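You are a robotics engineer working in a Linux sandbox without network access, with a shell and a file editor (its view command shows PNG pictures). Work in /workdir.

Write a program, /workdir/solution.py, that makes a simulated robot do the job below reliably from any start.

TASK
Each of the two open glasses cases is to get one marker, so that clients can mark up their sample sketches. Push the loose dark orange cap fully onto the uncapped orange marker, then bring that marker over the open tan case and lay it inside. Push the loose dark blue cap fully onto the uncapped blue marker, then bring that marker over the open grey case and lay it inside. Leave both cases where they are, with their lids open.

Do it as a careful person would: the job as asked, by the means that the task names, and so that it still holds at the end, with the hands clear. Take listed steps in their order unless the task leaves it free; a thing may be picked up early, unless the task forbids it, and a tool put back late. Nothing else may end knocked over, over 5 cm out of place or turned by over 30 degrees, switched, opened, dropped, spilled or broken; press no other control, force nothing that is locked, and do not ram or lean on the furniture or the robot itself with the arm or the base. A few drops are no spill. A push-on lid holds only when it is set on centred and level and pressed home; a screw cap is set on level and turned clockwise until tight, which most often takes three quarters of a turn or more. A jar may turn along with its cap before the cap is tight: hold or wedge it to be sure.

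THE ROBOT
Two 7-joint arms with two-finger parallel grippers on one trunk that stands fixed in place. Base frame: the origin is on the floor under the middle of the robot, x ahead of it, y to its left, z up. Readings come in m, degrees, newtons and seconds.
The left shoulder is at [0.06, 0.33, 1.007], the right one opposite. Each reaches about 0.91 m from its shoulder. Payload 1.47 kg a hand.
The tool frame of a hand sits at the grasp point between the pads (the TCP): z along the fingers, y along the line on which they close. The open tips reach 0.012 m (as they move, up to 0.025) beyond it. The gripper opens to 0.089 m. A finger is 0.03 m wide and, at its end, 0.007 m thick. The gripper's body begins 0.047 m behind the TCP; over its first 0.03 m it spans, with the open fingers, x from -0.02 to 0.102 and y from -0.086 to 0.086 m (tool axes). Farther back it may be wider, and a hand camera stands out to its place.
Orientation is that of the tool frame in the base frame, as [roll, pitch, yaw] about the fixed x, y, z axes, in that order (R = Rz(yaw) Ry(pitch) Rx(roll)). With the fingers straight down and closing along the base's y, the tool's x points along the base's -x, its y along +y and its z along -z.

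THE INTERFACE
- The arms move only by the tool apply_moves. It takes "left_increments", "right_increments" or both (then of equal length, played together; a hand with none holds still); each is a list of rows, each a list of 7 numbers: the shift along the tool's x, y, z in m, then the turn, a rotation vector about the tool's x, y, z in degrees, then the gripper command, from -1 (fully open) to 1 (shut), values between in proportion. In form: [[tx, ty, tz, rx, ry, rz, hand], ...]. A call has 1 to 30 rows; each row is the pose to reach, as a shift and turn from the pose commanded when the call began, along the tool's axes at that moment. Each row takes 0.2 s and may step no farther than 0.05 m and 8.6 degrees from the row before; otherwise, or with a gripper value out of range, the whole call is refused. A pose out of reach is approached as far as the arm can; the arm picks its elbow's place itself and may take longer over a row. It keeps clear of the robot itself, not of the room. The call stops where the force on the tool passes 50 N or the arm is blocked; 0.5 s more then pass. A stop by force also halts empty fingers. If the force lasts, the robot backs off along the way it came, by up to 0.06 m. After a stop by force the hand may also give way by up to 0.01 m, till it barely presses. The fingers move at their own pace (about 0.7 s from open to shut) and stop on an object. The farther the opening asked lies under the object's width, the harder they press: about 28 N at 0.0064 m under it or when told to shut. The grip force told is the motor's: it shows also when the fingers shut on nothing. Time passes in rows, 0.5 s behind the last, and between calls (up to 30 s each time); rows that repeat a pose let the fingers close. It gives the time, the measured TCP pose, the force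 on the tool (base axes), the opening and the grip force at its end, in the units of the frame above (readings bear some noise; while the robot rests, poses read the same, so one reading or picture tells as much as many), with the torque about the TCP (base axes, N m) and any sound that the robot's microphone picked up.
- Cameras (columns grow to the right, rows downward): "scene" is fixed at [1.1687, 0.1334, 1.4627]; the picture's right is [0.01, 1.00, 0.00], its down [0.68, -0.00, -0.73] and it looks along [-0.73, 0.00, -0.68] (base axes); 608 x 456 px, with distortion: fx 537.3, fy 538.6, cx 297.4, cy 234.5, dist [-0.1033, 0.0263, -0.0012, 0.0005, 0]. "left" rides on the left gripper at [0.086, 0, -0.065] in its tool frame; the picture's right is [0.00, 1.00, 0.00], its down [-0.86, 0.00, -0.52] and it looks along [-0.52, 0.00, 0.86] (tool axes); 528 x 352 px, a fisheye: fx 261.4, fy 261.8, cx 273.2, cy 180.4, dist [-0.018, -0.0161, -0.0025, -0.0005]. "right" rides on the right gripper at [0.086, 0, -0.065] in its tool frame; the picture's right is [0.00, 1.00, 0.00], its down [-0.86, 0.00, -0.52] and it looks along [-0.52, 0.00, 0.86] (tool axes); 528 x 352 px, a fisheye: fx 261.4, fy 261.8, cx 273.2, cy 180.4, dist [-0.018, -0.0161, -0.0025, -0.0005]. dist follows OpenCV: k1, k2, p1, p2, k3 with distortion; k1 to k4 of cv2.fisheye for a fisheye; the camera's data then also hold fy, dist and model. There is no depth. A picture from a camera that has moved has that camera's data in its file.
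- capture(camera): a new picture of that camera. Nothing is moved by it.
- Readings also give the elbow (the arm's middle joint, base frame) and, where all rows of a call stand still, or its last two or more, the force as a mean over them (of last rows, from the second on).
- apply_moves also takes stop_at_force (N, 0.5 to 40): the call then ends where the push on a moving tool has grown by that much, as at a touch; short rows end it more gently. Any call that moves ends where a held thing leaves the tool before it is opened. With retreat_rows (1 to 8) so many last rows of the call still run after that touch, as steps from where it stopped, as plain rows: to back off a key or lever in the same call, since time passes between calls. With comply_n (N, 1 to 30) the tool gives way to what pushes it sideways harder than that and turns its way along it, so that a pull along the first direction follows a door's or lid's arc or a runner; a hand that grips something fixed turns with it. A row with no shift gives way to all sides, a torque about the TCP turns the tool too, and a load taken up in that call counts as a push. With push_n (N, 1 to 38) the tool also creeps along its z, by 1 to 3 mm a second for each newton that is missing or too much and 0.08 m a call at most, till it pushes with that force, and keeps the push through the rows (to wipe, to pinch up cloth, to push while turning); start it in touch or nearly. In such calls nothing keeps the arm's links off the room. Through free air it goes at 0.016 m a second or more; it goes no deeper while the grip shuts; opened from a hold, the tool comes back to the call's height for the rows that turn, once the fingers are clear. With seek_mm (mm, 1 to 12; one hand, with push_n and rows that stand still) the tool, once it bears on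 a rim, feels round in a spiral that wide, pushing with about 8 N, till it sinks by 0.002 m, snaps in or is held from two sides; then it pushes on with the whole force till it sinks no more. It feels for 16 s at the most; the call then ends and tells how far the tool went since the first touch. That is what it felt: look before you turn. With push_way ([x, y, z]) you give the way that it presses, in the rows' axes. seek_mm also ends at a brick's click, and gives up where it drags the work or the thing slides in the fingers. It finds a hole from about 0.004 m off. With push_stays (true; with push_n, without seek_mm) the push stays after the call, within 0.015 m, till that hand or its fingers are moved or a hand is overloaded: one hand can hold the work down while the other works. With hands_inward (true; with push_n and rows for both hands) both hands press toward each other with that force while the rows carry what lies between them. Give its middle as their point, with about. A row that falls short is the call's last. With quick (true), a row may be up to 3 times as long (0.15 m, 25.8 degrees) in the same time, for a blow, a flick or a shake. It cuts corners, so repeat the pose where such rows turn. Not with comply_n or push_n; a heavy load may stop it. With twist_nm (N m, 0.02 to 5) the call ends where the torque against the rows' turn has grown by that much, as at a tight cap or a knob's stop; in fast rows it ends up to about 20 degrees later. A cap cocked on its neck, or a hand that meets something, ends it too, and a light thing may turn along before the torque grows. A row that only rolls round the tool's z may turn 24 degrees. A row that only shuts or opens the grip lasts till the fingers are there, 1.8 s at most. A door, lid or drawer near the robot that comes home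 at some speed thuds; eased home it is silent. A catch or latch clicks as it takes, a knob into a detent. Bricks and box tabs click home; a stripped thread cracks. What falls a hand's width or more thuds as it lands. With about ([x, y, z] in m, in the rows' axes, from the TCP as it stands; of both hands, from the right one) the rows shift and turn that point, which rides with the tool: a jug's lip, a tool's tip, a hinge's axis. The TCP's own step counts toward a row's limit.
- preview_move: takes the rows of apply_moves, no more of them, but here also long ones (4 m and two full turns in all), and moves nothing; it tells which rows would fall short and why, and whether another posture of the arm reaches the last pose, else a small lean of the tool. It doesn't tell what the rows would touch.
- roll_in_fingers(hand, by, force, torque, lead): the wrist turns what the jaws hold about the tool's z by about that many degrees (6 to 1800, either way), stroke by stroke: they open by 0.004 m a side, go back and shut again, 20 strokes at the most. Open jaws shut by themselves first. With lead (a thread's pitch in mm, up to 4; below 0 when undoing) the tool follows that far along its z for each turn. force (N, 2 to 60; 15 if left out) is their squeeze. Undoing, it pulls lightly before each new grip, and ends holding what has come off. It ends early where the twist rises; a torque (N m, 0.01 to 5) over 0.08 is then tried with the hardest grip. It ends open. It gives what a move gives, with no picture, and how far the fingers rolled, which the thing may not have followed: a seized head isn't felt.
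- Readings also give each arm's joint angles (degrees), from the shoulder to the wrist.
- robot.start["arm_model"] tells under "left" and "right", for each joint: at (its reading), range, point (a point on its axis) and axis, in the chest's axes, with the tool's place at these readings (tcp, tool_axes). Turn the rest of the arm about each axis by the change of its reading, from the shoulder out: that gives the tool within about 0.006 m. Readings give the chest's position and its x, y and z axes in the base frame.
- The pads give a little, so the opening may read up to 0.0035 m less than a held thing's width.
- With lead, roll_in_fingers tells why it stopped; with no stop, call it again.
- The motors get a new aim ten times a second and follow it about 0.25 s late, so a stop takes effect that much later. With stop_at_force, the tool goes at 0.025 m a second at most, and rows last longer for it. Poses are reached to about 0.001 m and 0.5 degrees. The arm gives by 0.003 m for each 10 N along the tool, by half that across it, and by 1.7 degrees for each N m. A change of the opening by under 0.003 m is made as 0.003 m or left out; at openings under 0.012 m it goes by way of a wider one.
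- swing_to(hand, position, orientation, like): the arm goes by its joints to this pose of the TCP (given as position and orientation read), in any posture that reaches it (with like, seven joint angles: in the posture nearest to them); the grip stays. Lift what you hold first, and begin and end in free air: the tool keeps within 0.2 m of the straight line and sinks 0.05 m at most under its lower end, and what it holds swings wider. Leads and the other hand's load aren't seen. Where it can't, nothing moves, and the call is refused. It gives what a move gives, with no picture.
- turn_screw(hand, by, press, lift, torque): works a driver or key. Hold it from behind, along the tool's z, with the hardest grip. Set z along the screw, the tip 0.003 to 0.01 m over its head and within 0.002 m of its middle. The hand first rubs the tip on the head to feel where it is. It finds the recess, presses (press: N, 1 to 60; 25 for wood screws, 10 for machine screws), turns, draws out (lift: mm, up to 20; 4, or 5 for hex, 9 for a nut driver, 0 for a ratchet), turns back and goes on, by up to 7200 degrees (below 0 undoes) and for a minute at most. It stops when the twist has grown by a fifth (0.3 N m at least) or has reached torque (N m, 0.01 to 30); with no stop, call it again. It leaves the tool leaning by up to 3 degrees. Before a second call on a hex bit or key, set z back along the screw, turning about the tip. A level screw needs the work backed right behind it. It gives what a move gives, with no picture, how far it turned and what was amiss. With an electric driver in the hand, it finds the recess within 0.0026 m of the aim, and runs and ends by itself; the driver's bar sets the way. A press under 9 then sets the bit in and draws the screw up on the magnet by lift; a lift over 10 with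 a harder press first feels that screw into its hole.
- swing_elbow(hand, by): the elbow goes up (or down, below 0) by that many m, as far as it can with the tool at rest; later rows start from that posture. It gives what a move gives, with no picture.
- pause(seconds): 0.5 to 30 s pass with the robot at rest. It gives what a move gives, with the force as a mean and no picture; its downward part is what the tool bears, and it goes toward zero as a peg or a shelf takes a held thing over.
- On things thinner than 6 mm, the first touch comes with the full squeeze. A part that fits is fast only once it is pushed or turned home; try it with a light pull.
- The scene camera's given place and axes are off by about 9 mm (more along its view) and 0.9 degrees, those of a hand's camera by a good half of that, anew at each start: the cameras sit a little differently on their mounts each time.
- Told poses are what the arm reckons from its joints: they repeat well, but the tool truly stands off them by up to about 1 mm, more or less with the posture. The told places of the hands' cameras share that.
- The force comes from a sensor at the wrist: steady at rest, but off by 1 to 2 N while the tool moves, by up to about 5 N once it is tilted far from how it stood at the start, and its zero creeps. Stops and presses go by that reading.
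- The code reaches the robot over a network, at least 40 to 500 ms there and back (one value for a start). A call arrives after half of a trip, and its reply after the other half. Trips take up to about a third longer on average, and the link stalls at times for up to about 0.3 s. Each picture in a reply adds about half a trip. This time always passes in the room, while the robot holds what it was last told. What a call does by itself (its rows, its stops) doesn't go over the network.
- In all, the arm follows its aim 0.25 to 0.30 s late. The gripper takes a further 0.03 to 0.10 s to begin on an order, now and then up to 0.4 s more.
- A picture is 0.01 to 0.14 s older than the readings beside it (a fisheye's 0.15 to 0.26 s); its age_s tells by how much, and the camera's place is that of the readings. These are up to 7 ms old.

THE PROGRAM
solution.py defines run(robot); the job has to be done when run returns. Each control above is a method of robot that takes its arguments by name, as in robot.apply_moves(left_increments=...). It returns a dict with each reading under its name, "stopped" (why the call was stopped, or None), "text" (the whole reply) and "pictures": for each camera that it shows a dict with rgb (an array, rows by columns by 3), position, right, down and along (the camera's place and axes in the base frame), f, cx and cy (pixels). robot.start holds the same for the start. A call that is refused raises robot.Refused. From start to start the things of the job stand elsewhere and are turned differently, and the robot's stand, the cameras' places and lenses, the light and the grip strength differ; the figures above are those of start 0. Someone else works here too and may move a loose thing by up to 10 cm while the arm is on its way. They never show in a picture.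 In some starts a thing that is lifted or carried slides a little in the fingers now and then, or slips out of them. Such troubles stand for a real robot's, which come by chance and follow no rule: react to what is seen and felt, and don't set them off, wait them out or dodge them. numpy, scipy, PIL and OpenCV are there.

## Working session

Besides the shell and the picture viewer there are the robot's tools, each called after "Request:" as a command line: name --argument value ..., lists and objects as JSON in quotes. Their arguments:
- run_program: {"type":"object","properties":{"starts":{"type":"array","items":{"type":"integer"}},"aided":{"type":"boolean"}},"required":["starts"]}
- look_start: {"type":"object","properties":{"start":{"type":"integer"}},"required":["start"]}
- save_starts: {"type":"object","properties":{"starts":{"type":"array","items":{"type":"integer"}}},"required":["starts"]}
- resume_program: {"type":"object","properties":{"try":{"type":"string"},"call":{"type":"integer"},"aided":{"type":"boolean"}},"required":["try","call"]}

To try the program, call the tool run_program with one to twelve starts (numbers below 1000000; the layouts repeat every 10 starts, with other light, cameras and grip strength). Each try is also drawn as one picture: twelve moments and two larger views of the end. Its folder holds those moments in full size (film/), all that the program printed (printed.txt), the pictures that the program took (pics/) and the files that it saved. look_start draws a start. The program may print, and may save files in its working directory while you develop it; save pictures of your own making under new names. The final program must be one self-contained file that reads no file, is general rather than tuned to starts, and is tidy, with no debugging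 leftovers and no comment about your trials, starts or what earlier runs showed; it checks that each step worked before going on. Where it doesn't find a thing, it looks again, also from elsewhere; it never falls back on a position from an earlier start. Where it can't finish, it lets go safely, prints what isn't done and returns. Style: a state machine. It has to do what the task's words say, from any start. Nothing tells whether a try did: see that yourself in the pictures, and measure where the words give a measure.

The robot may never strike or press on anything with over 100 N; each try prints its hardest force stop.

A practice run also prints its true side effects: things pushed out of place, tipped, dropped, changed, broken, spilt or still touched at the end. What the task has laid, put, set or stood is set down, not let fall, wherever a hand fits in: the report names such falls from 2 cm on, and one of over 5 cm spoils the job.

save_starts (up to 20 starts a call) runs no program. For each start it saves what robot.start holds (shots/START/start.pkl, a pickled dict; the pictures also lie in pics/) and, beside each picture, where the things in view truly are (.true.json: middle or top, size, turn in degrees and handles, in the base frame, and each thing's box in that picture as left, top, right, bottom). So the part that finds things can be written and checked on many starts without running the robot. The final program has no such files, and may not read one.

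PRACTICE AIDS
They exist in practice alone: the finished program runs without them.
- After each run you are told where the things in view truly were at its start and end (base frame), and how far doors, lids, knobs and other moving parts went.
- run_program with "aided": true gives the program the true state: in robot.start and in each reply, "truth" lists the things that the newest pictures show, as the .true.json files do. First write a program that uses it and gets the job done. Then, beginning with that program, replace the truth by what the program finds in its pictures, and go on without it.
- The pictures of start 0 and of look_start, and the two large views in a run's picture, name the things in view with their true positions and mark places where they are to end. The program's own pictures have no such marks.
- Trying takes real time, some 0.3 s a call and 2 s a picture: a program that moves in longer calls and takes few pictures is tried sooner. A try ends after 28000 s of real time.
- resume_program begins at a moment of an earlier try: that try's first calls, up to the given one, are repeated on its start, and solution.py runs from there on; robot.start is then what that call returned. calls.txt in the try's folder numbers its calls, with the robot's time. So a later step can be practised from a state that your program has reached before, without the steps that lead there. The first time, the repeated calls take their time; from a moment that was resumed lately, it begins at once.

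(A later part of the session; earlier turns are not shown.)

View /workdir/dev/z.png

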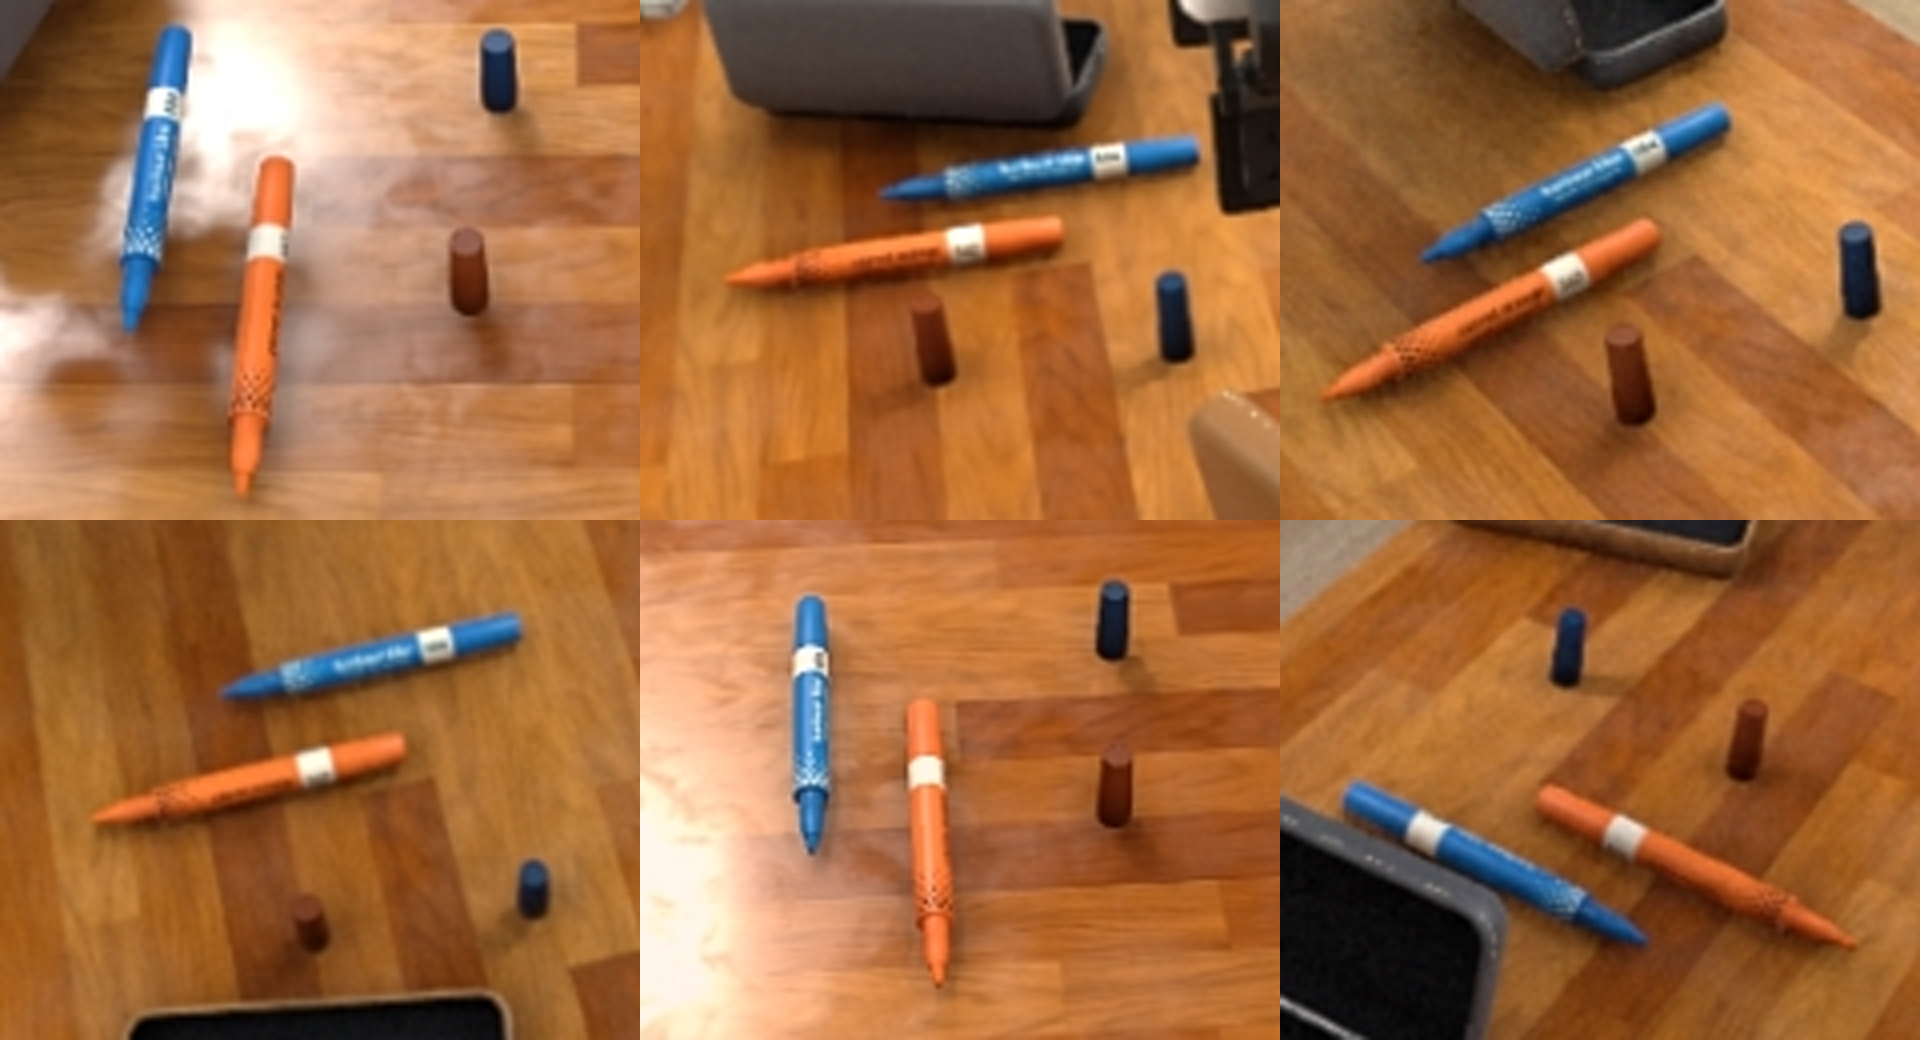

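View /workdir/dev/h.png

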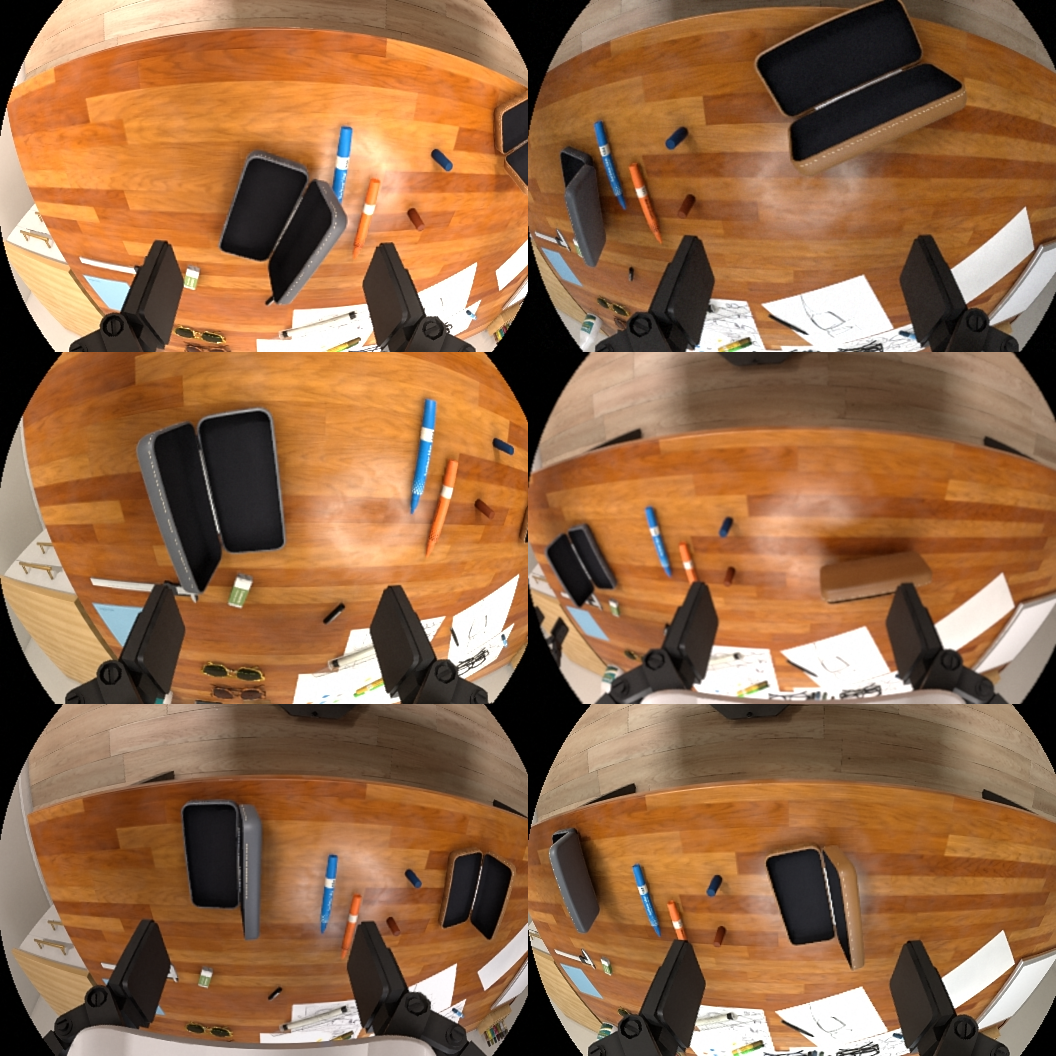

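```bash
cd /workdir; cat > dev/lib0.py <<'E'
import numpy as np, cv2, pickle, os, time
from scipy.spatial.transform import Rotation as Rot
np.set_printoptions(precision=4, suppress=True, linewidth=200)
def pose(p, R):
    T=np.eye(4); T[:3,:3]=R; T[:3,3]=p; return T
def rv(v): return Rot.from_rotvec(np.radians(np.asarray(v,float))).as_matrix()
DOWN=np.diag([-1.,1,-1])
def down(yaw=0,pitch=0,roll=0):
    return rv([0,0,yaw])@DOWN@rv([roll,0,0])@rv([0,pitch,0])
class Rig:
    def __init__(s,robot):
        s.r=robot; s.last=robot.start; s.grip={h:1-2*min(1,robot.start[h+'_width']/0.0887) for h in('left','right')}; s.log=[]
        for h in s.grip:
            if robot.start[h+'_gripper_force']>5: s.grip[h]=1.
    def T(s,h):
        return pose(s.last[h+'_position'],Rot.from_euler('xyz',s.last[h+'_orientation'],degrees=True).as_matrix())
    def path(s,A,B,step=0.04,ang=8.0,n=None):
        w=Rot.from_matrix(A[:3,:3].T@B[:3,:3]).as_rotvec()
        if n is None: n=max(1,int(np.ceil(max(np.linalg.norm(B[:3,3]-A[:3,3])/step,np.degrees(np.linalg.norm(w))/ang))))
        return [pose(A[:3,3]+(B[:3,3]-A[:3,3])*k/n,A[:3,:3]@Rot.from_rotvec(w*k/n).as_matrix()) for k in range(1,n+1)]
    def rows(s,h,P):
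        T0=np.linalg.inv(s.T(h)); out=[]
        for T in P:
            D=T0@T
            out.append([*map(float,D[:3,3]),*map(float,Rot.from_matrix(D[:3,:3]).as_rotvec(degrees=True)),float(s.grip[h])])
        return out
    def play(s,paths,**kw):
        n=max(len(p) for p in paths.values())
        paths={h:p+[p[-1]]*(n-len(p)) for h,p in paths.items()}
        for i in range(0,n,20):
            s.last=s.r.apply_moves(**{h+'_increments':s.rows(h,p[i:i+20]) for h,p in paths.items()},**kw)
            if s.last['stopped']: print('STOP',s.last['stopped']); break
        return s.last
    def go(s,h,*Ts,step=0.04,ang=8.0,**kw):
        P=[];A=s.T(h)
        for B in Ts: P+=s.path(A,B,step,ang); A=B
        return s.play({h:P},**kw)
    def width(s,h,w,n=4):
        s.grip[h]=float(np.clip(1-2*w/0.0887,-1,1))
        s.last=s.r.apply_moves(**{h+'_increments':[[0,0,0,0,0,0,s.grip[h]]]*n}); return s.last
    def snap(s,cam,tag=''):
        r=s.r.capture(camera=cam); p=r['pictures'][cam]
        s.log.append(dict(cam=cam,tag=tag,pic=p,T={h:s.T(h) for h in('left','right')},w={h:s.last[h+'_width'] for h in('left','right')},truth=r.get('truth'),q={h:s.last[h+'_joint angles'] for h in('left','right')}))
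        return p
    def save(s): pickle.dump(s.log,open('log.pkl','wb'))
    def show(s,h,tag=''):
        l=s.last; print(tag,h,l[h+'_position'],l[h+'_orientation'],'F',l[h+'_wrist_force'],'w',l[h+'_width'],l[h+'_gripper_force'],'q',l[h+'_joint angles'])
def thing(reply,name):
    t=reply['truth']; t=t['things'] if isinstance(t,dict) else t
    for x in t:
        if x['name']==name: return x
E
cat > dev/e1.py <<'E'
def run(robot):
    g=Rig(robot)
    print(os.getcwd(), robot.start.keys()); print(robot.start.get('truth'))
    h='left'
    r=g.go(h,pose([0.55,0.15,0.95],down(0))); print(r.keys(), r['text'], list(r['pictures']))
    r=robot.capture(camera='left'); print(r.keys(), r['text'])
    g.snap('left','a')
    g.go(h,pose([0.62,0.08,0.86],down(0))); g.snap('left','b'); g.show(h)
    g.go(h,pose([0.62,0.08,0.86],down(45))); g.snap('left','c'); g.show(h)
    g.go(h,pose([0.62,0.08,0.86],down(90))); g.snap('left','d'); g.show(h)
    g.go(h,pose([0.68,0.05,0.83],down(90))); g.snap('left','e'); g.show(h)
    g.go(h,pose([0.68,0.03,0.81],down(90))); g.snap('left','f'); g.show(h)
    g.go(h,pose([0.66,0.03,0.88],down(90)),pose([0.62,0.20,0.88],down(0)))
    for w in (0.0887,0.05,0.03,0.015,0.0):
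        g.width(h,w); g.go(h,pose([0.62,0.20,0.785],down(0))); g.snap('left','w%g'%w)
        r=g.go(h,pose([0.62,0.20,0.75],down(0)),step=0.002,stop_at_force=3); g.show(h,'touch'); 
        if w==0: print(r['text'])
        g.go(h,pose([0.62,0.20,0.79],down(0)))
    g.snap('scene')
    print(robot.preview_move(left_increments=[[-0.2,-0.2,0,0,0,0,1]]))
    g.go(h,pose([0.62,0.20,0.92],down(0)))
    g.save()
E
cat dev/lib0.py dev/e1.py > solution.py
```

```text
(no output)
```

Request:
run_program --starts '[0]' --aided true

```text
start 0: the program ran to its end; ended at 57 s after 42 calls; force stops 0; side effects: none; picture: runs/002_start0/film.png
truly, at the start (base frame, m): carrot orange marker middle [0.695, 0.02, 0.758], turned -90.0 degrees; tan case top [0.58, 0.4, 0.752], turned -40.0 degrees; harbour blue marker middle [0.625, -0.03, 0.758], turned -90.0 degrees; grey case top [0.524, -0.138, 0.752], turned -18.0 degrees; grey case lid middle [0.543, -0.08, 0.808], turned to 100.0 degrees (shut 0.0, open 100.0); harbour blue marker cap middle [0.58, 0.11, 0.769], turned -90.0 degrees; grey glasses case middle [0.524, -0.138, 0.761], turned -18.0 degrees; tan glasses case middle [0.58, 0.4, 0.761], turned -40.0 degrees; tan case lid middle [0.619, 0.447, 0.808], turned to 100.0 degrees (shut 0.0, open 100.0); carrot orange marker cap middle [0.68, 0.1, 0.769], turned -90.0 degrees
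truly, at the end (base frame, m): carrot orange marker middle [0.695, 0.02, 0.758], turned -90.0 degrees; tan case top [0.58, 0.4, 0.752], turned -40.0 degrees; harbour blue marker middle [0.625, -0.03, 0.758], turned -90.0 degrees; grey case top [0.524, -0.138, 0.752], turned -18.0 degrees; harbour blue marker cap middle [0.58, 0.11, 0.769], turned -90.0 degrees; carrot orange marker cap middle [0.68, 0.1, 0.769], turned -90.0 degrees; tan glasses case middle [0.58, 0.4, 0.761], turned -40.0 degrees; tan case lid middle [0.619, 0.447, 0.808], turned to 100.0 degrees (shut 0.0, open 100.0); grey case lid middle [0.543, -0.08, 0.808], turned to 100.0 degrees (shut 0.0, open 100.0); grey glasses case middle [0.524, -0.138, 0.761], turned -18.0 degrees; black felt pen cap middle [0.886, -0.112, 0.757], turned -120.0 degrees
truly, parts that move: grey case lid turns from 0 (shut) to 100 (open) degrees: 100 at the start, 100 to 100 on the way, 100 at the end; tan case lid turns from 0 (shut) to 100 (open) degrees: 100 at the start, 100 to 100 on the way, 100 at the end; ruler roller turns from 0 (shut) to 360 (open) degrees: 0.1 at the start, 0.1 to 0.1 on the way, 0.1 at the end
re reaches the last pose from here)', 'left hand would fall short': 'row 1 (row 1: the arm is stretched; short by 0.113 m and 0.0 degrees; no clear posture reaches the last pose from here)', 'truth': [{'name': 'carrot orange marker', 'centre': [0.695, 0.02, 0.758], 'size': [0.015, 0.015, 0.15], 'yaw': -90.0, 'tilt': 90, 'foot_top_z': [0.75, 0.765]}, {'name': 'tan case', 'top': [0.58, 0.4, 0.752], 'size': [0.16, 0.07], 'yaw': -40.0}, {'name': 'harbour blue marker', 'centre': [0.625, -0.03, 0.758], 'size': [0.015, 0.015, 0.15], 'yaw': -90.0, 'tilt': 90, 'foot_top_z': [0.75, 0.765]}, {'name': 'grey case',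 'top': [0.524, -0.138, 0.752], 'size': [0.16, 0.07], 'yaw': -18.0}, {'name': 'harbour blue marker cap', 'centre': [0.58, 0.11, 0.769], 'size': [0.015, 0.015, 0.039], 'yaw': -90.0, 'tilt': 0, 'foot_top_z': [0.75, 0.789]}, {'name': 'carrot orange marker cap', 'centre': [0.68, 0.1, 0.769], 'size': [0.015, 0.015, 0.039], 'yaw': -90.0, 'tilt': 0, 'foot_top_z': [0.75, 0.789]}, {'name': 'tan glasses case', 'centre': [0.58, 0.4, 0.761], 'size': [0.167, 0.077, 0.022], 'yaw': -40.0, 'tilt': 0, 'foot_top_z': [0.75, 0.772]}, {'name': 'tan case lid', 'centre': [0.619, 0.447, 0.808], 'handles': [[0.616, 0.443, 0.848]], 'moves': 'turns', 'axis': [-0.77, 0.64, 0.0], 'pivot': [0.605, 0.43, 0.772], 'now': 100.0, 'shut_open': [0.0, 100.0]}, {'name': 'grey case lid', 'centre': [0.543, -0.08, 0.808], 'handles': [[0.541, -0.085, 0.848]], 'moves': 'turns', 'axis': [-0.95, 0.31, 0.0], 'pivot': [0.536, -0.101, 0.772], 'now': 100.0, 'shut_open': [0.0, 100.0]}, {'name': 'grey glasses case', 'centre': [0.524, -0.138, 0.761], 'size': [0.167, 0.077, 0.022], 'yaw': -18.0, 'tilt': 0, 'foot_top_z': [0.75, 0.772]}, {'name': 'black felt pen cap', 'centre': [0.886, -0.112, 0.757], 'size': [0.012, 0.013, 0.047], 'yaw': -120.0, 'tilt': 90, 'foot_top_z': [0.75, 0.763]}, {'name': 'sunglasses sketch', 'centre': [1.018, 0.336, 0.75], 'corners': [[1.191, 0.304, 0.75], [1.092, 0.496, 0.75], [0.844, 0.368, 0.75], [0.943, 0.176, 0.75]], 'top_z': 0.751, 'own_corners': [[0.844, 0.368, 0.75], [0.943, 0.176, 0.75], [1.191, 0.304, 0.75], [1.092, 0.496, 0.75]], 'lies_open': 1.0}, {'name': 'ruler roller', 'centre': [1.005, -0.008, 0.759], 'moves': 'turns', 'axis': [0.49, -0.87, 0.0], 'pivot': [1.005, -0.008, 0.759], 'now': 0.1, 'shut_open': [0.0, 360.0]}, {'name': 'rolling ruler', 'centre': [1.023, 0.002, 0.76], 'size': [0.3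, 0.064, 0.02], 'yaw': -61.0, 'tilt': 0, 'foot_top_z': [0.75, 0.77]}], 'pictures': {}}
```

```bash
cd /workdir; ls -R runs/002_start0 | head -50; cut -c1-420 runs/002_start0/printed.txt; cat runs/002_start0/calls.txt | cut -c1-160 | head -12
```

```text
runs/002_start0:
calls.txt
film
film.png
log.pkl
pics
printed.txt
solution.py

runs/002_start0/film:
00_0s.png
01_7s.png
02_12s.png
03_18s.png
04_26s.png
05_33s.png
06_33s.png
07_40s.png
08_46s.png
09_53s.png
10_55s.png
11_57s.png

runs/002_start0/pics:
000_left.json
000_left.png
000_right.json
000_right.png
000_scene.json
000_scene.png
002_left.json
002_left.png
003_left.json
003_left.png
005_left.json
005_left.png
008_left.json
008_left.png
010_left.json
010_left.png
012_left.json
012_left.png
015_left.json
015_left.png
020_left.json
020_left.png
026_left.json
026_left.png
032_left.json
032_left.png
/workdir/runs/002_start0 dict_keys(['stopped', 'text', 'clock', 'left_position', 'left_orientation', 'left_wrist_force', 'left_ft_torque', 'left_width', 'left_gripper_force', 'left_joint angles', 'left_elbow', 'right_position', 'right_orientation', 'right_wrist_force', 'right_ft_torque', 'right_width', 'right_gripper_force', 'right_joint angles', 'right_elbow', 'chest position', 'chest axes', 'truth', 'pictures', 'ar
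[{'name': 'carrot orange marker', 'centre': [0.695, 0.02, 0.758], 'size': [0.015, 0.015, 0.15], 'yaw': -90.0, 'tilt': 90, 'foot_top_z': [0.75, 0.765]}, {'name': 'tan case', 'top': [0.58, 0.4, 0.752], 'size': [0.16, 0.07], 'yaw': -40.0}, {'name': 'harbour blue marker', 'centre': [0.625, -0.03, 0.758], 'size': [0.015, 0.015, 0.15], 'yaw': -90.0, 'tilt': 90, 'foot_top_z': [0.75, 0.765]}, {'name': 'grey case', 'top': [0.
dict_keys(['stopped', 'text', 'clock', 'left_position', 'left_orientation', 'left_wrist_force', 'left_ft_torque', 'left_width', 'left_gripper_force', 'left_joint angles', 'left_elbow', 'right_position', 'right_orientation', 'right_wrist_force', 'right_ft_torque', 'right_width', 'right_gripper_force', 'right_joint angles', 'right_elbow', "left joints allow a turn about the tool's z of", 'chest position', 'chest axes',
left_position: [0.5503, 0.1505, 0.95]
left_orientation: [179.9, -0.1, -180.0]
left_wrist_force: [-0.3, 0.0, 0.0]
left_ft_torque: [0.01, -0.03, 0.0]
left_width: 0.0887
left_gripper_force: 0.0
left_joint angles: [37.4, 11.4, -18.7, 106.4, 4.0, 62.9, -162.8]
left_elbow: [0.155, 0.279, 1.284]
right_position: [0.3732, -0.1185, 1.074]
right_orientation: [180.0, 0.0, 180.0]
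right_wrist_force: [0.2, 0.0, 0.2]
right_ft_torque: [0.0, 0.03, 0.0]
right_width: 0.0887
right_gripper_force: 0.0
right_joint angles: [61.9, -21.5, -22.7, 118.9, -8.2, 81.2, -138.1]
right_elbow: [0.048, -0.395, 1.297]
left joints allow a turn about the tool's z of: [10.0, -360.0]
chest position: [0.0001, 0.0001, 1.0069]
chest axes: [[1.0, -0.0001, 0.0], [0.0001, 1.0, 0.0], [0.0, 0.0, 1.0]] []
dict_keys(['stopped', 'text', 'taken', 'truth', 'pictures']) taken
 left [0.6207, 0.0801, 0.8602] [179.9, 0.0, -180.0] F [0.1, -0.4, 0.6] w 0.0887 0.0 q [35.1, 34.5, -14.1, 87.9, 9.2, 58.8, -161.5]
 left [0.6192, 0.0792, 0.86] [-179.8, 0.0, -135.0] F [-0.3, -0.2, 0.2] w 0.0887 0.1 q [41.6, 35.4, -22.5, 88.4, 15.1, 59.0, -119.8]
 left [0.6199, 0.0802, 0.8599] [-179.9, -0.1, -90.0] F [-0.5, 0.0, 0.0] w 0.0887 0.1 q [47.8, 37.4, -31.0, 88.0, 21.2, 60.4, -78.5]
 left [0.68, 0.0492, 0.8305] [179.9, 0.0, -90.0] F [-0.2, -0.3, 0.2] w 0.0887 0.1 q [39.4, 54.3, -26.7, 62.6, 23.1, 68.1, -76.0]
 left [0.6798, 0.0307, 0.8099] [179.8, 0.1, -90.0] F [-0.2, 0.0, -0.1] w 0.0887 0.1 q [39.5, 57.9, -25.6, 59.3, 23.3, 67.6, -74.2]
STOP stopped in row 14 (left hand): the force on the tool changed by as much as was asked; the commanded pose now lies on the row's line, as far along as the tool got
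touch left [0.62, 0.2003, 0.7621] [180.0, -0.1, 179.9] F [0.0, 0.1, 0.4] w 0.0887 0.1 q [15.7, 35.8, -2.9, 102.6, 2.6, 41.7, -168.8]
STOP stopped in row 8 (left hand): the force on the tool changed by as much as was asked; the commanded pose now lies on the row's line, as far along as the tool got
touch left [0.6205, 0.1995, 0.7728] [180.0, -0.1, 179.9] F [-0.1, 0.0, 0.4] w 0.05 0.1 q [15.3, 34.7, -2.4, 102.5, 2.0, 42.9, -168.3]
STOP stopped in row 7 (left hand): the force on the tool changed by as much as was asked; the commanded pose now lies on the row's line, as far along as the tool got
touch left [0.62, 0.1995, 0.775] [-180.0, 0.0, -179.6] F [-0.5, 0.1, 0.6] w 0.03 0.1 q [15.0, 34.4, -2.1, 102.5, 1.7, 43.1, -167.6]
STOP stopped in row 7 (left hand): the force on the tool changed by as much as was asked; the commanded pose now lies on the row's line, as far along as the tool got
touch left [0.6204, 0.1997, 0.7753] [180.0, 0.0, 179.9] F [-0.4, 0.2, 1.0] w 0.0148 0.1 q [14.5, 34.4, -1.6, 102.5, 1.3, 43.1, -167.9]
STOP stopped in row 7 (left hand): the force on the tool changed by as much as was asked; the commanded pose now lies on the row's line, as far along as the tool got
touch left [0.6205, 0.2005, 0.7742] [180.0, 0.0, 179.9] F [-0.4, -0.1, 0.7] w 0.0 22.7 q [14.1, 34.5, -1.2, 102.6, 1.0, 42.9, -167.7]
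clock: 53.1
left_position: [0.6205, 0.2005, 0.7742]
left_orientation: [180.0, 0.0, 179.9]
left_wrist_force: [-0.4, -0.1, 0.7]
left_ft_torque: [-0.01, -0.07, 0.0]
left_width: 0.0
left_gripper_force: 22.7
left_joint angles: [14.1, 34.5, -1.2, 102.6, 1.0, 42.9, -167.7]
left_elbow: [0.263, 0.28, 1.2188]
right_position: [0.3731, -0.1183, 1.074]
right_orientation: [180.0, 0.0, 180.0]
right_wrist_force: [0.0, -0.4, 0.6]
right_ft_torque: [0.06, 0.0, -0.01]
right_width: 0.0887
right_gripper_force: 0.1
right_joint angles: [61.9, -21.5, -22.7, 118.8, -8.2, 81.2, -138.1]
right_elbow: [0.049, -0.394, 1.2971]
left joints allow a turn about the tool's z of: [40.0, -360.0]
chest position: [0.0, 0.0001, 1.0069]
chest axes: [[1.0, 0.0, 0.0], [0.0, 1.0, 0.0], [0.0, 0.0, 1.0]]
stopped in row 7 (left hand): the force on the tool changed by as much as was asked; the commanded pose now lies on the row's line, as far along as the tool got
{'stopped': None, 'text': 'left hand would fall short: row 1 (row 1: the arm is stretched; short by 0.113 m and 0.0 degrees; no clear posture reaches the last pose from here)', 'left hand would fall short': 'row 1 (row 1: the arm is stretched; short by 0.113 m and 0.0 degrees; no clear posture reaches the last pose from here)', 'truth': [{'name': 'carrot orange marker', 'centre': [0.695, 0.02, 0.758], 'size': [0.015,
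1 1.9 s apply_moves
2 2.2 s capture
3 2.7 s capture
4 4.5 s apply_moves
5 4.8 s capture
6 7.0 s apply_moves
7 7.3 s capture
8 9.5 s apply_moves
9 9.8 s capture
10 12.0 s apply_moves
11 12.3 s capture
12 13.7 s apply_moves
```

View /workdir/runs/002_start0/film.png

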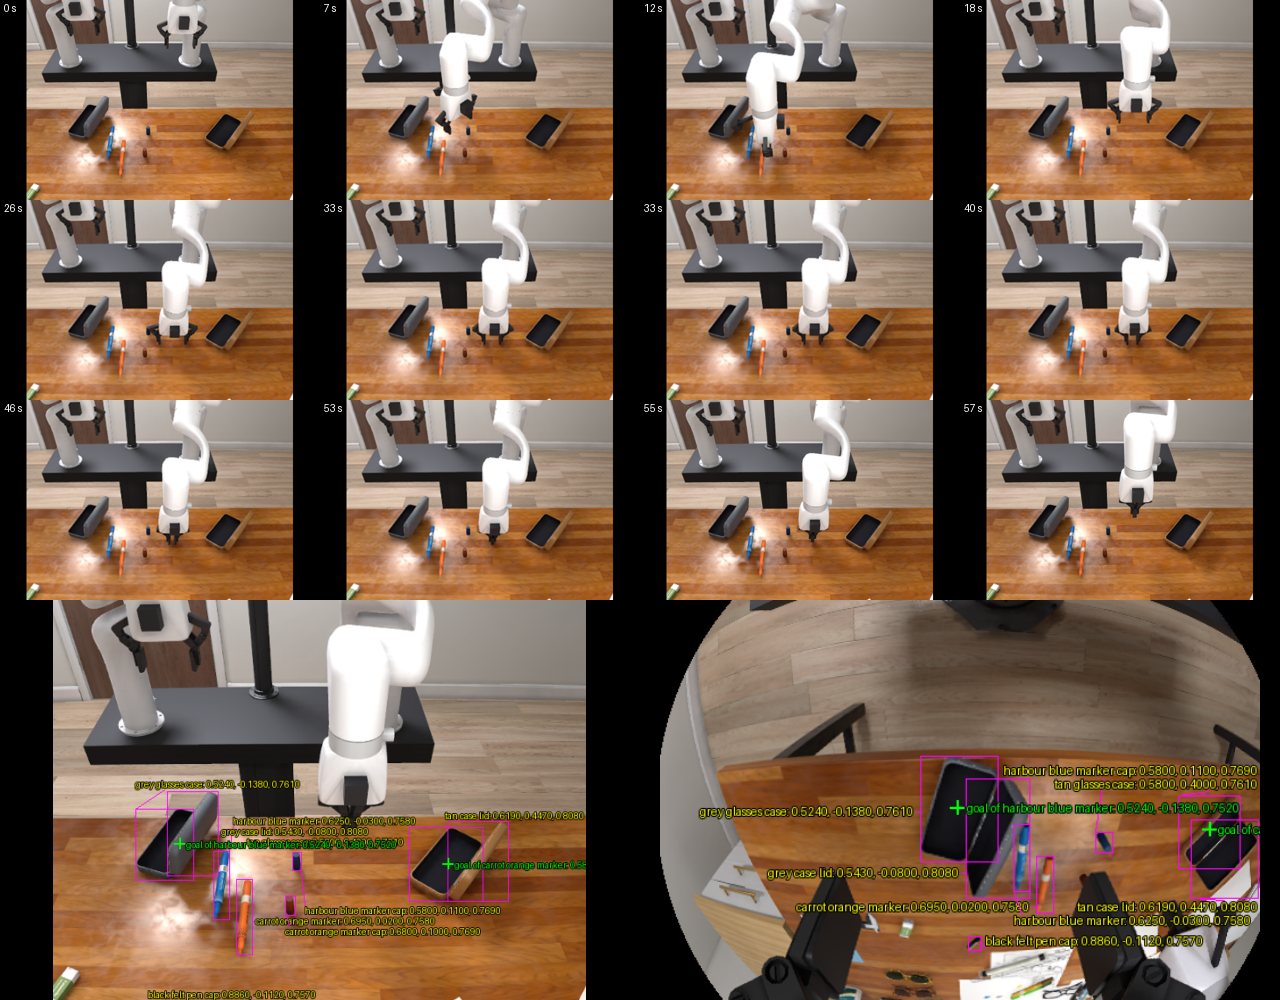

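```bash
cd /workdir; python3 -c "
import pickle,cv2,numpy as np
L=pickle.load(open('runs/002_start0/log.pkl','rb'))
ims=[l['pic']['rgb'][...,::-1] for l in L if l['cam']=='left']
print([l['tag'] for l in L])
ims=[ims[i] for i in (0,1,2,3,4,5,6,8,10)]
cv2.imwrite('dev/a.png',np.vstack([np.hstack(ims[3*i:3*i+3]) for i in range(3)]))
cv2.imwrite('dev/b.png',cv2.resize(ims[4],None,fx=3,fy=3,interpolation=cv2.INTER_CUBIC))
"
```

```text
['a', 'b', 'c', 'd', 'e', 'f', 'w0.0887', 'w0.05', 'w0.03', 'w0.015', 'w0', '']
```

View /workdir/dev/a.png

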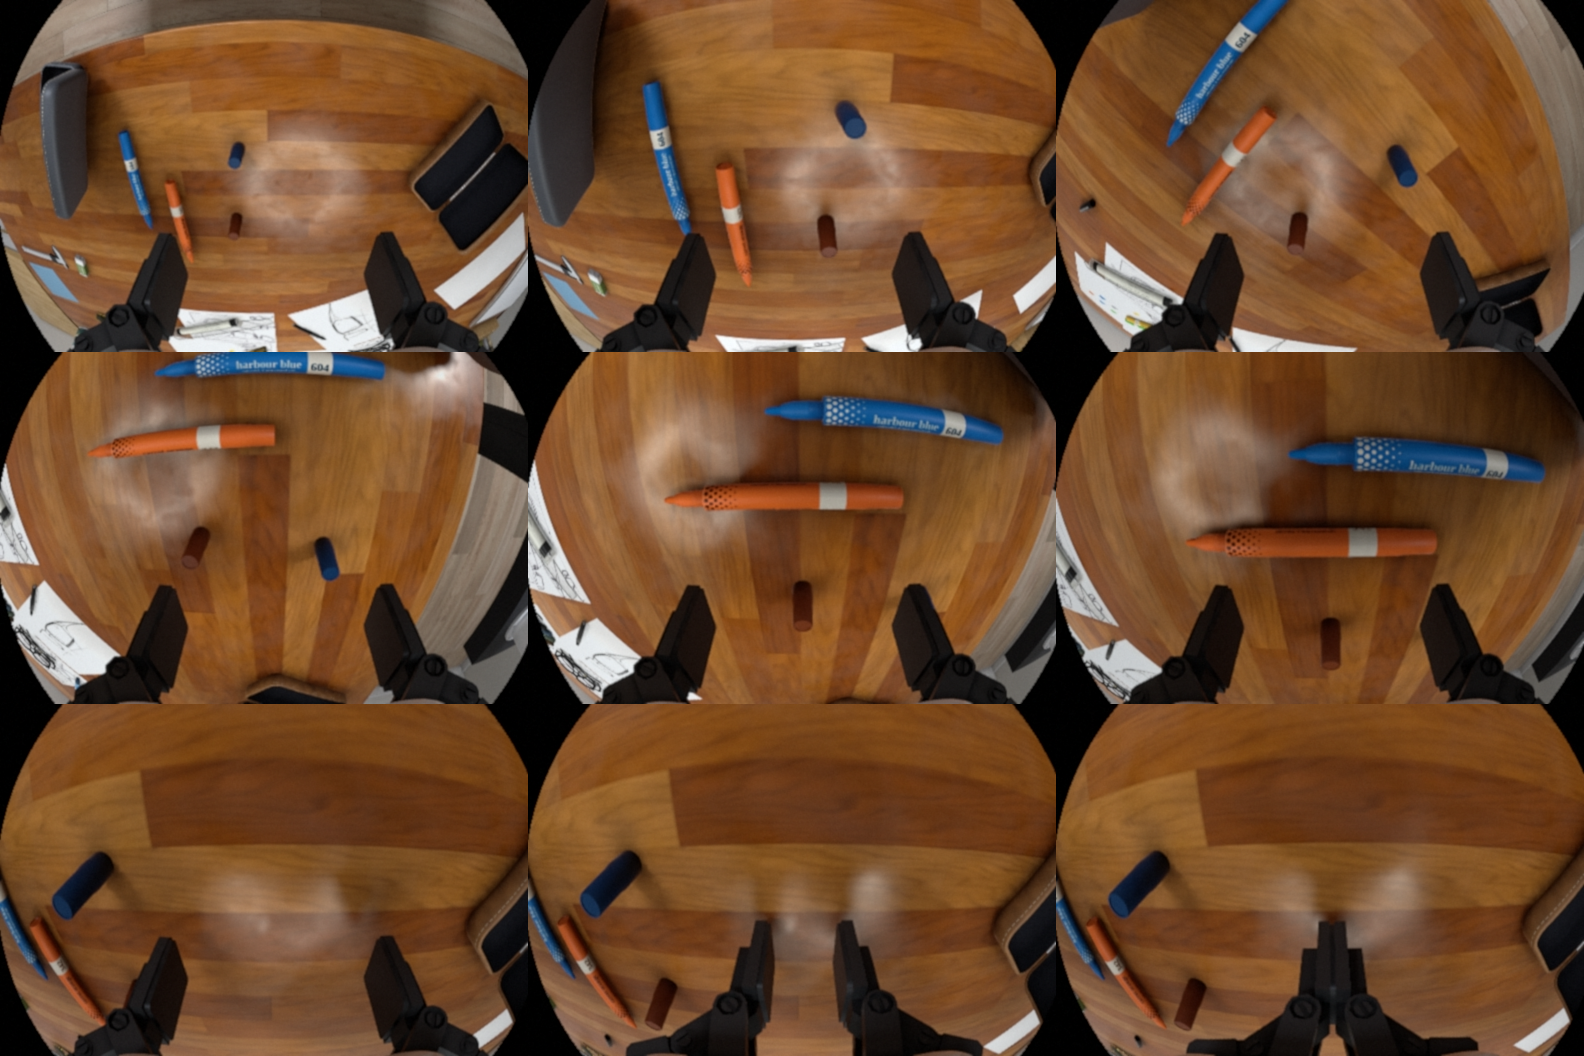

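```bash
cd /workdir; cat > dev/cal0.py <<'E'
import sys; sys.path.insert(0,'dev')
from lib0 import *
from scipy.optimize import least_squares
def camT(p): return pose(p['position'],np.array([p['right'],p['down'],p['along']]).T)
def ortho_(R):
    u,s,v=np.linalg.svd(R); return u@v
def project(p,T,X):
    c=(X-T[:3,3])@T[:3,:3]
    r=np.hypot(c[...,0],c[...,1])+1e-12; th=np.arctan2(r,c[...,2]); k=p['dist']; t2=th*th
    d=th*(1+t2*(k[0]+t2*(k[1]+t2*(k[2]+t2*k[3]))))
    return np.stack([p['cx']+p['f']*d*c[...,0]/r,p['cy']+p['fy']*d*c[...,1]/r],-1),th
def rect(p,T,xs,ys,z,img=None):
    X=np.stack([*np.meshgrid(xs,ys,indexing='ij'),np.full((len(xs),len(ys)),z)],-1)
    uv,th=project(p,T,X); uv=uv.astype(np.float32)
    return cv2.remap(p['rgb'] if img is None else img,uv[...,0],uv[...,1],cv2.INTER_CUBIC),uv,th
def delta(d): return pose(d[:3],Rot.from_rotvec(d[3:6]).as_matrix())
def wood_mask(rgb):
    f=cv2.GaussianBlur(rgb.astype(np.float32),(0,0),1.0)+1
    m=(f[...,0]>35)&(f[...,1]/f[...,0]>0.40)&(f[...,1]/f[...,0]<0.8)&(f[...,2]/f[...,0]<0.55)
    return cv2.erode(m.astype(np.uint8),np.ones((7,7)))
def calib(views,z=0.75,d0=None,verbose=True):
    d=np.zeros(7) if d0 is None else d0.copy()
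    c=np.mean([v['T'][:3,3] for v in views],0)
    for res,sig,its in((0.002,2.0,5),(0.002,1.0,4),(0.001,1.0,4)):
        xs=np.arange(c[0]-0.2,c[0]+0.2,res); ys=np.arange(c[1]-0.2,c[1]+0.2,res)
        X=np.stack([*np.meshgrid(xs,ys,indexing='ij'),np.full((len(xs),len(ys)),z)],-1)
        for it in range(its):
            I=[];J=[];M=[]
            for v in views:
                p=v['pic']; T=v['C']@delta(d)
                g,uv,th=rect(p,T,xs,ys,z+d[6],v['g'])
                m=cv2.remap(v['m'],uv[...,0],uv[...,1],cv2.INTER_NEAREST).astype(np.float32)*(th<1.0)
                ray=X-T[:3,3]; m*=(-ray[...,2]/np.linalg.norm(ray,axis=-1)>0.55); m=m.astype(np.float32)
                bl=lambda s: cv2.GaussianBlur(g*m,(0,0),s)/(cv2.GaussianBlur(m,(0,0),s)+1e-6)
                h=bl(sig)-bl(sig*4)
                m=cv2.erode(m,np.ones((int(4*sig)+1,)*2))
                gx,gy=np.gradient(h,res)
                n=np.stack([gx,gy,-(gx*ray[...,0]+gy*ray[...,1])/ray[...,2]],-1)
                nc=n@T[:3,:3]; rc=ray@T[:3,:3]
                J.append(np.concatenate([-nc,-np.cross(rc,nc),n[...,2:]],-1)); I.append(h); M.append(m>0)
            H=np.diag([1/.005**2]*3+[1/.01**2]*3+[1/1e-5**2]); b=-H@d; tot=[]
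            for i in range(len(views)):
                for j in range(i):
                    m=M[i]&M[j]; r=(I[i]-I[j])[m]; A=(J[i]-J[j])[m]
                    if len(r)<100: continue
                    s=1.5*np.median(abs(r)); w=1/(1+(r/(2*s))**2)/s**2/(12*sig*sig)
                    H+=A.T@(A*w[:,None]); b-=A.T@(w*r); tot.append(np.corrcoef(I[i][m],I[j][m])[0,1])
            st=np.linalg.solve(H,b); d+=st
            if verbose: print(res,sig,d[:3]*1000,np.degrees(d[3:6]),d[6]*1000,np.mean(tot))
    if verbose: print('sd',np.sqrt(np.diag(np.linalg.inv(H)))*1000)
    return d
def mk(l):
    p=l['pic']; C=camT(p); C[:3,:3]=ortho_(C[:3,:3])
    return dict(pic=p,C=C,T=l['T'].get(l['cam']),g=np.log(p['rgb'][...,:2].astype(np.float32).sum(-1)+10),m=wood_mask(p['rgb']))
if __name__=='__main__':
    L=pickle.load(open('runs/002_start0/log.pkl','rb'))
    V=[mk(l) for l in L if l['cam']=='left']
    for v in V[:4]: print((np.linalg.inv(v['T'])@v['C'])[:3].ravel())
    t=time.time(); d=calib(V[:6]); print(time.time()-t)
    print(calib([V[0],V[1],V[3]],verbose=False)*1000,calib([V[1],V[2],V[3]],verbose=False)*1000,d*1000)
    np.save('dev/d0.npy',d)
    out=[]
    for k in(3,4,5):
        im,_,_=rect(V[k]['pic'],V[k]['C']@delta(d),np.arange(0.54,0.79,0.00015),np.arange(-0.045,0.035,0.00015),0.7575)
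        im=np.ascontiguousarray(im.transpose(1,0,2)[...,::-1])
        for x in np.arange(0.55,0.79,0.01):
            u=int(round((x-0.54)/0.00015)); cv2.line(im,(u,255),(u,275),(255,255,255),1); cv2.putText(im,'%d'%round(x*1000),(u-14,290),0,0.4,(255,255,255))
        for y in(-0.03,0.02):
            v=int(round((y+0.045)/0.00015)); cv2.line(im,(0,v),(1700,v),(0,255,0),1)
        out.append(im)
    cv2.imwrite('dev/a.png',np.vstack(out[1:]))
E
python3 dev/cal0.py
```

```text
[-0.0009 -0.8544 -0.5197  0.0869  1.      0.001  -0.0033  0.0005  0.0033 -0.5197  0.8544 -0.0646]
[-0.0001 -0.8556 -0.5176  0.0873  1.      0.0016 -0.0027 -0.0002  0.0031 -0.5176  0.8556 -0.0643]
[-0.0006 -0.8562 -0.5167  0.0861  1.      0.0003 -0.0017  0.0004  0.0016 -0.5167  0.8562 -0.0645]
[ 0.0017 -0.8574 -0.5147  0.0853  1.      0.0022 -0.0003  0.0001  0.0014 -0.5147  0.8574 -0.0646]
0.002 2.0 [-1.3063 -0.5696 -1.7582] [-0.0824  0.2289  0.0111] -1.4202635984293895e-05 0.7759485831533612
0.002 2.0 [-1.8941 -0.973  -3.0715] [-0.147   0.3306  0.0466] -1.738517549635586e-05 0.7812469844909109
0.002 2.0 [-2.0046 -1.1895 -3.8953] [-0.1836  0.3347  0.1002] -1.852737380967757e-05 0.7849846936943076
0.002 2.0 [-2.0116 -1.355  -4.4051] [-0.2149  0.3226  0.154 ] -1.881991035887179e-05 0.779561460361651
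0.002 2.0 [-1.9765 -1.4999 -4.7315] [-0.2438  0.3054  0.2021] -1.8982179851392343e-05 0.7778702410699118
0.002 1.0 [-1.6344 -1.3269 -4.8471] [-0.2112  0.2205  0.1504] -9.480002690064983e-05 0.6380969595414813
0.002 1.0 [-1.4926 -1.2301 -4.9658] [-0.1956  0.1808  0.1239] -7.744844817608718e-05 0.633334846924505
0.002 1.0 [-1.4328 -1.1814 -5.0629] [-0.1894  0.1604  0.1114] -6.561113287039887e-05 0.6328243938227345
0.002 1.0 [-1.4113 -1.1428 -5.0903] [-0.1868  0.1479  0.1056] -6.811868724888877e-05 0.6315304746356322
0.001 1.0 [-1.3224 -1.15   -5.1257] [-0.1955  0.126   0.1058] -0.0002668366179644324 0.594294777457397
0.001 1.0 [-1.2658 -1.1494 -5.1568] [-0.1996  0.1107  0.1097] -0.0002287204483168459 0.5948021186244529
0.001 1.0 [-1.2291 -1.1493 -5.184 ] [-0.2026  0.1001  0.1148] -0.00020344053880363237 0.5946950942003482
0.001 1.0 [-1.2034 -1.1505 -5.2085] [-0.2049  0.0921  0.1204] -0.00018699080156610494 0.5937437324412866
sd [0.0163 0.0151 0.0148 0.06   0.0599 0.0543 0.01  ]
1.4883146286010742
[-0.6047 -0.9332 -5.7444 -2.6961  0.1342 -0.916  -0.    ] [-0.5333 -1.199   3.3266 -1.6188 -2.4596  8.6256 -0.0005] [-1.2034 -1.1505 -5.2085 -3.5762  1.6069  2.1008 -0.0002]
```

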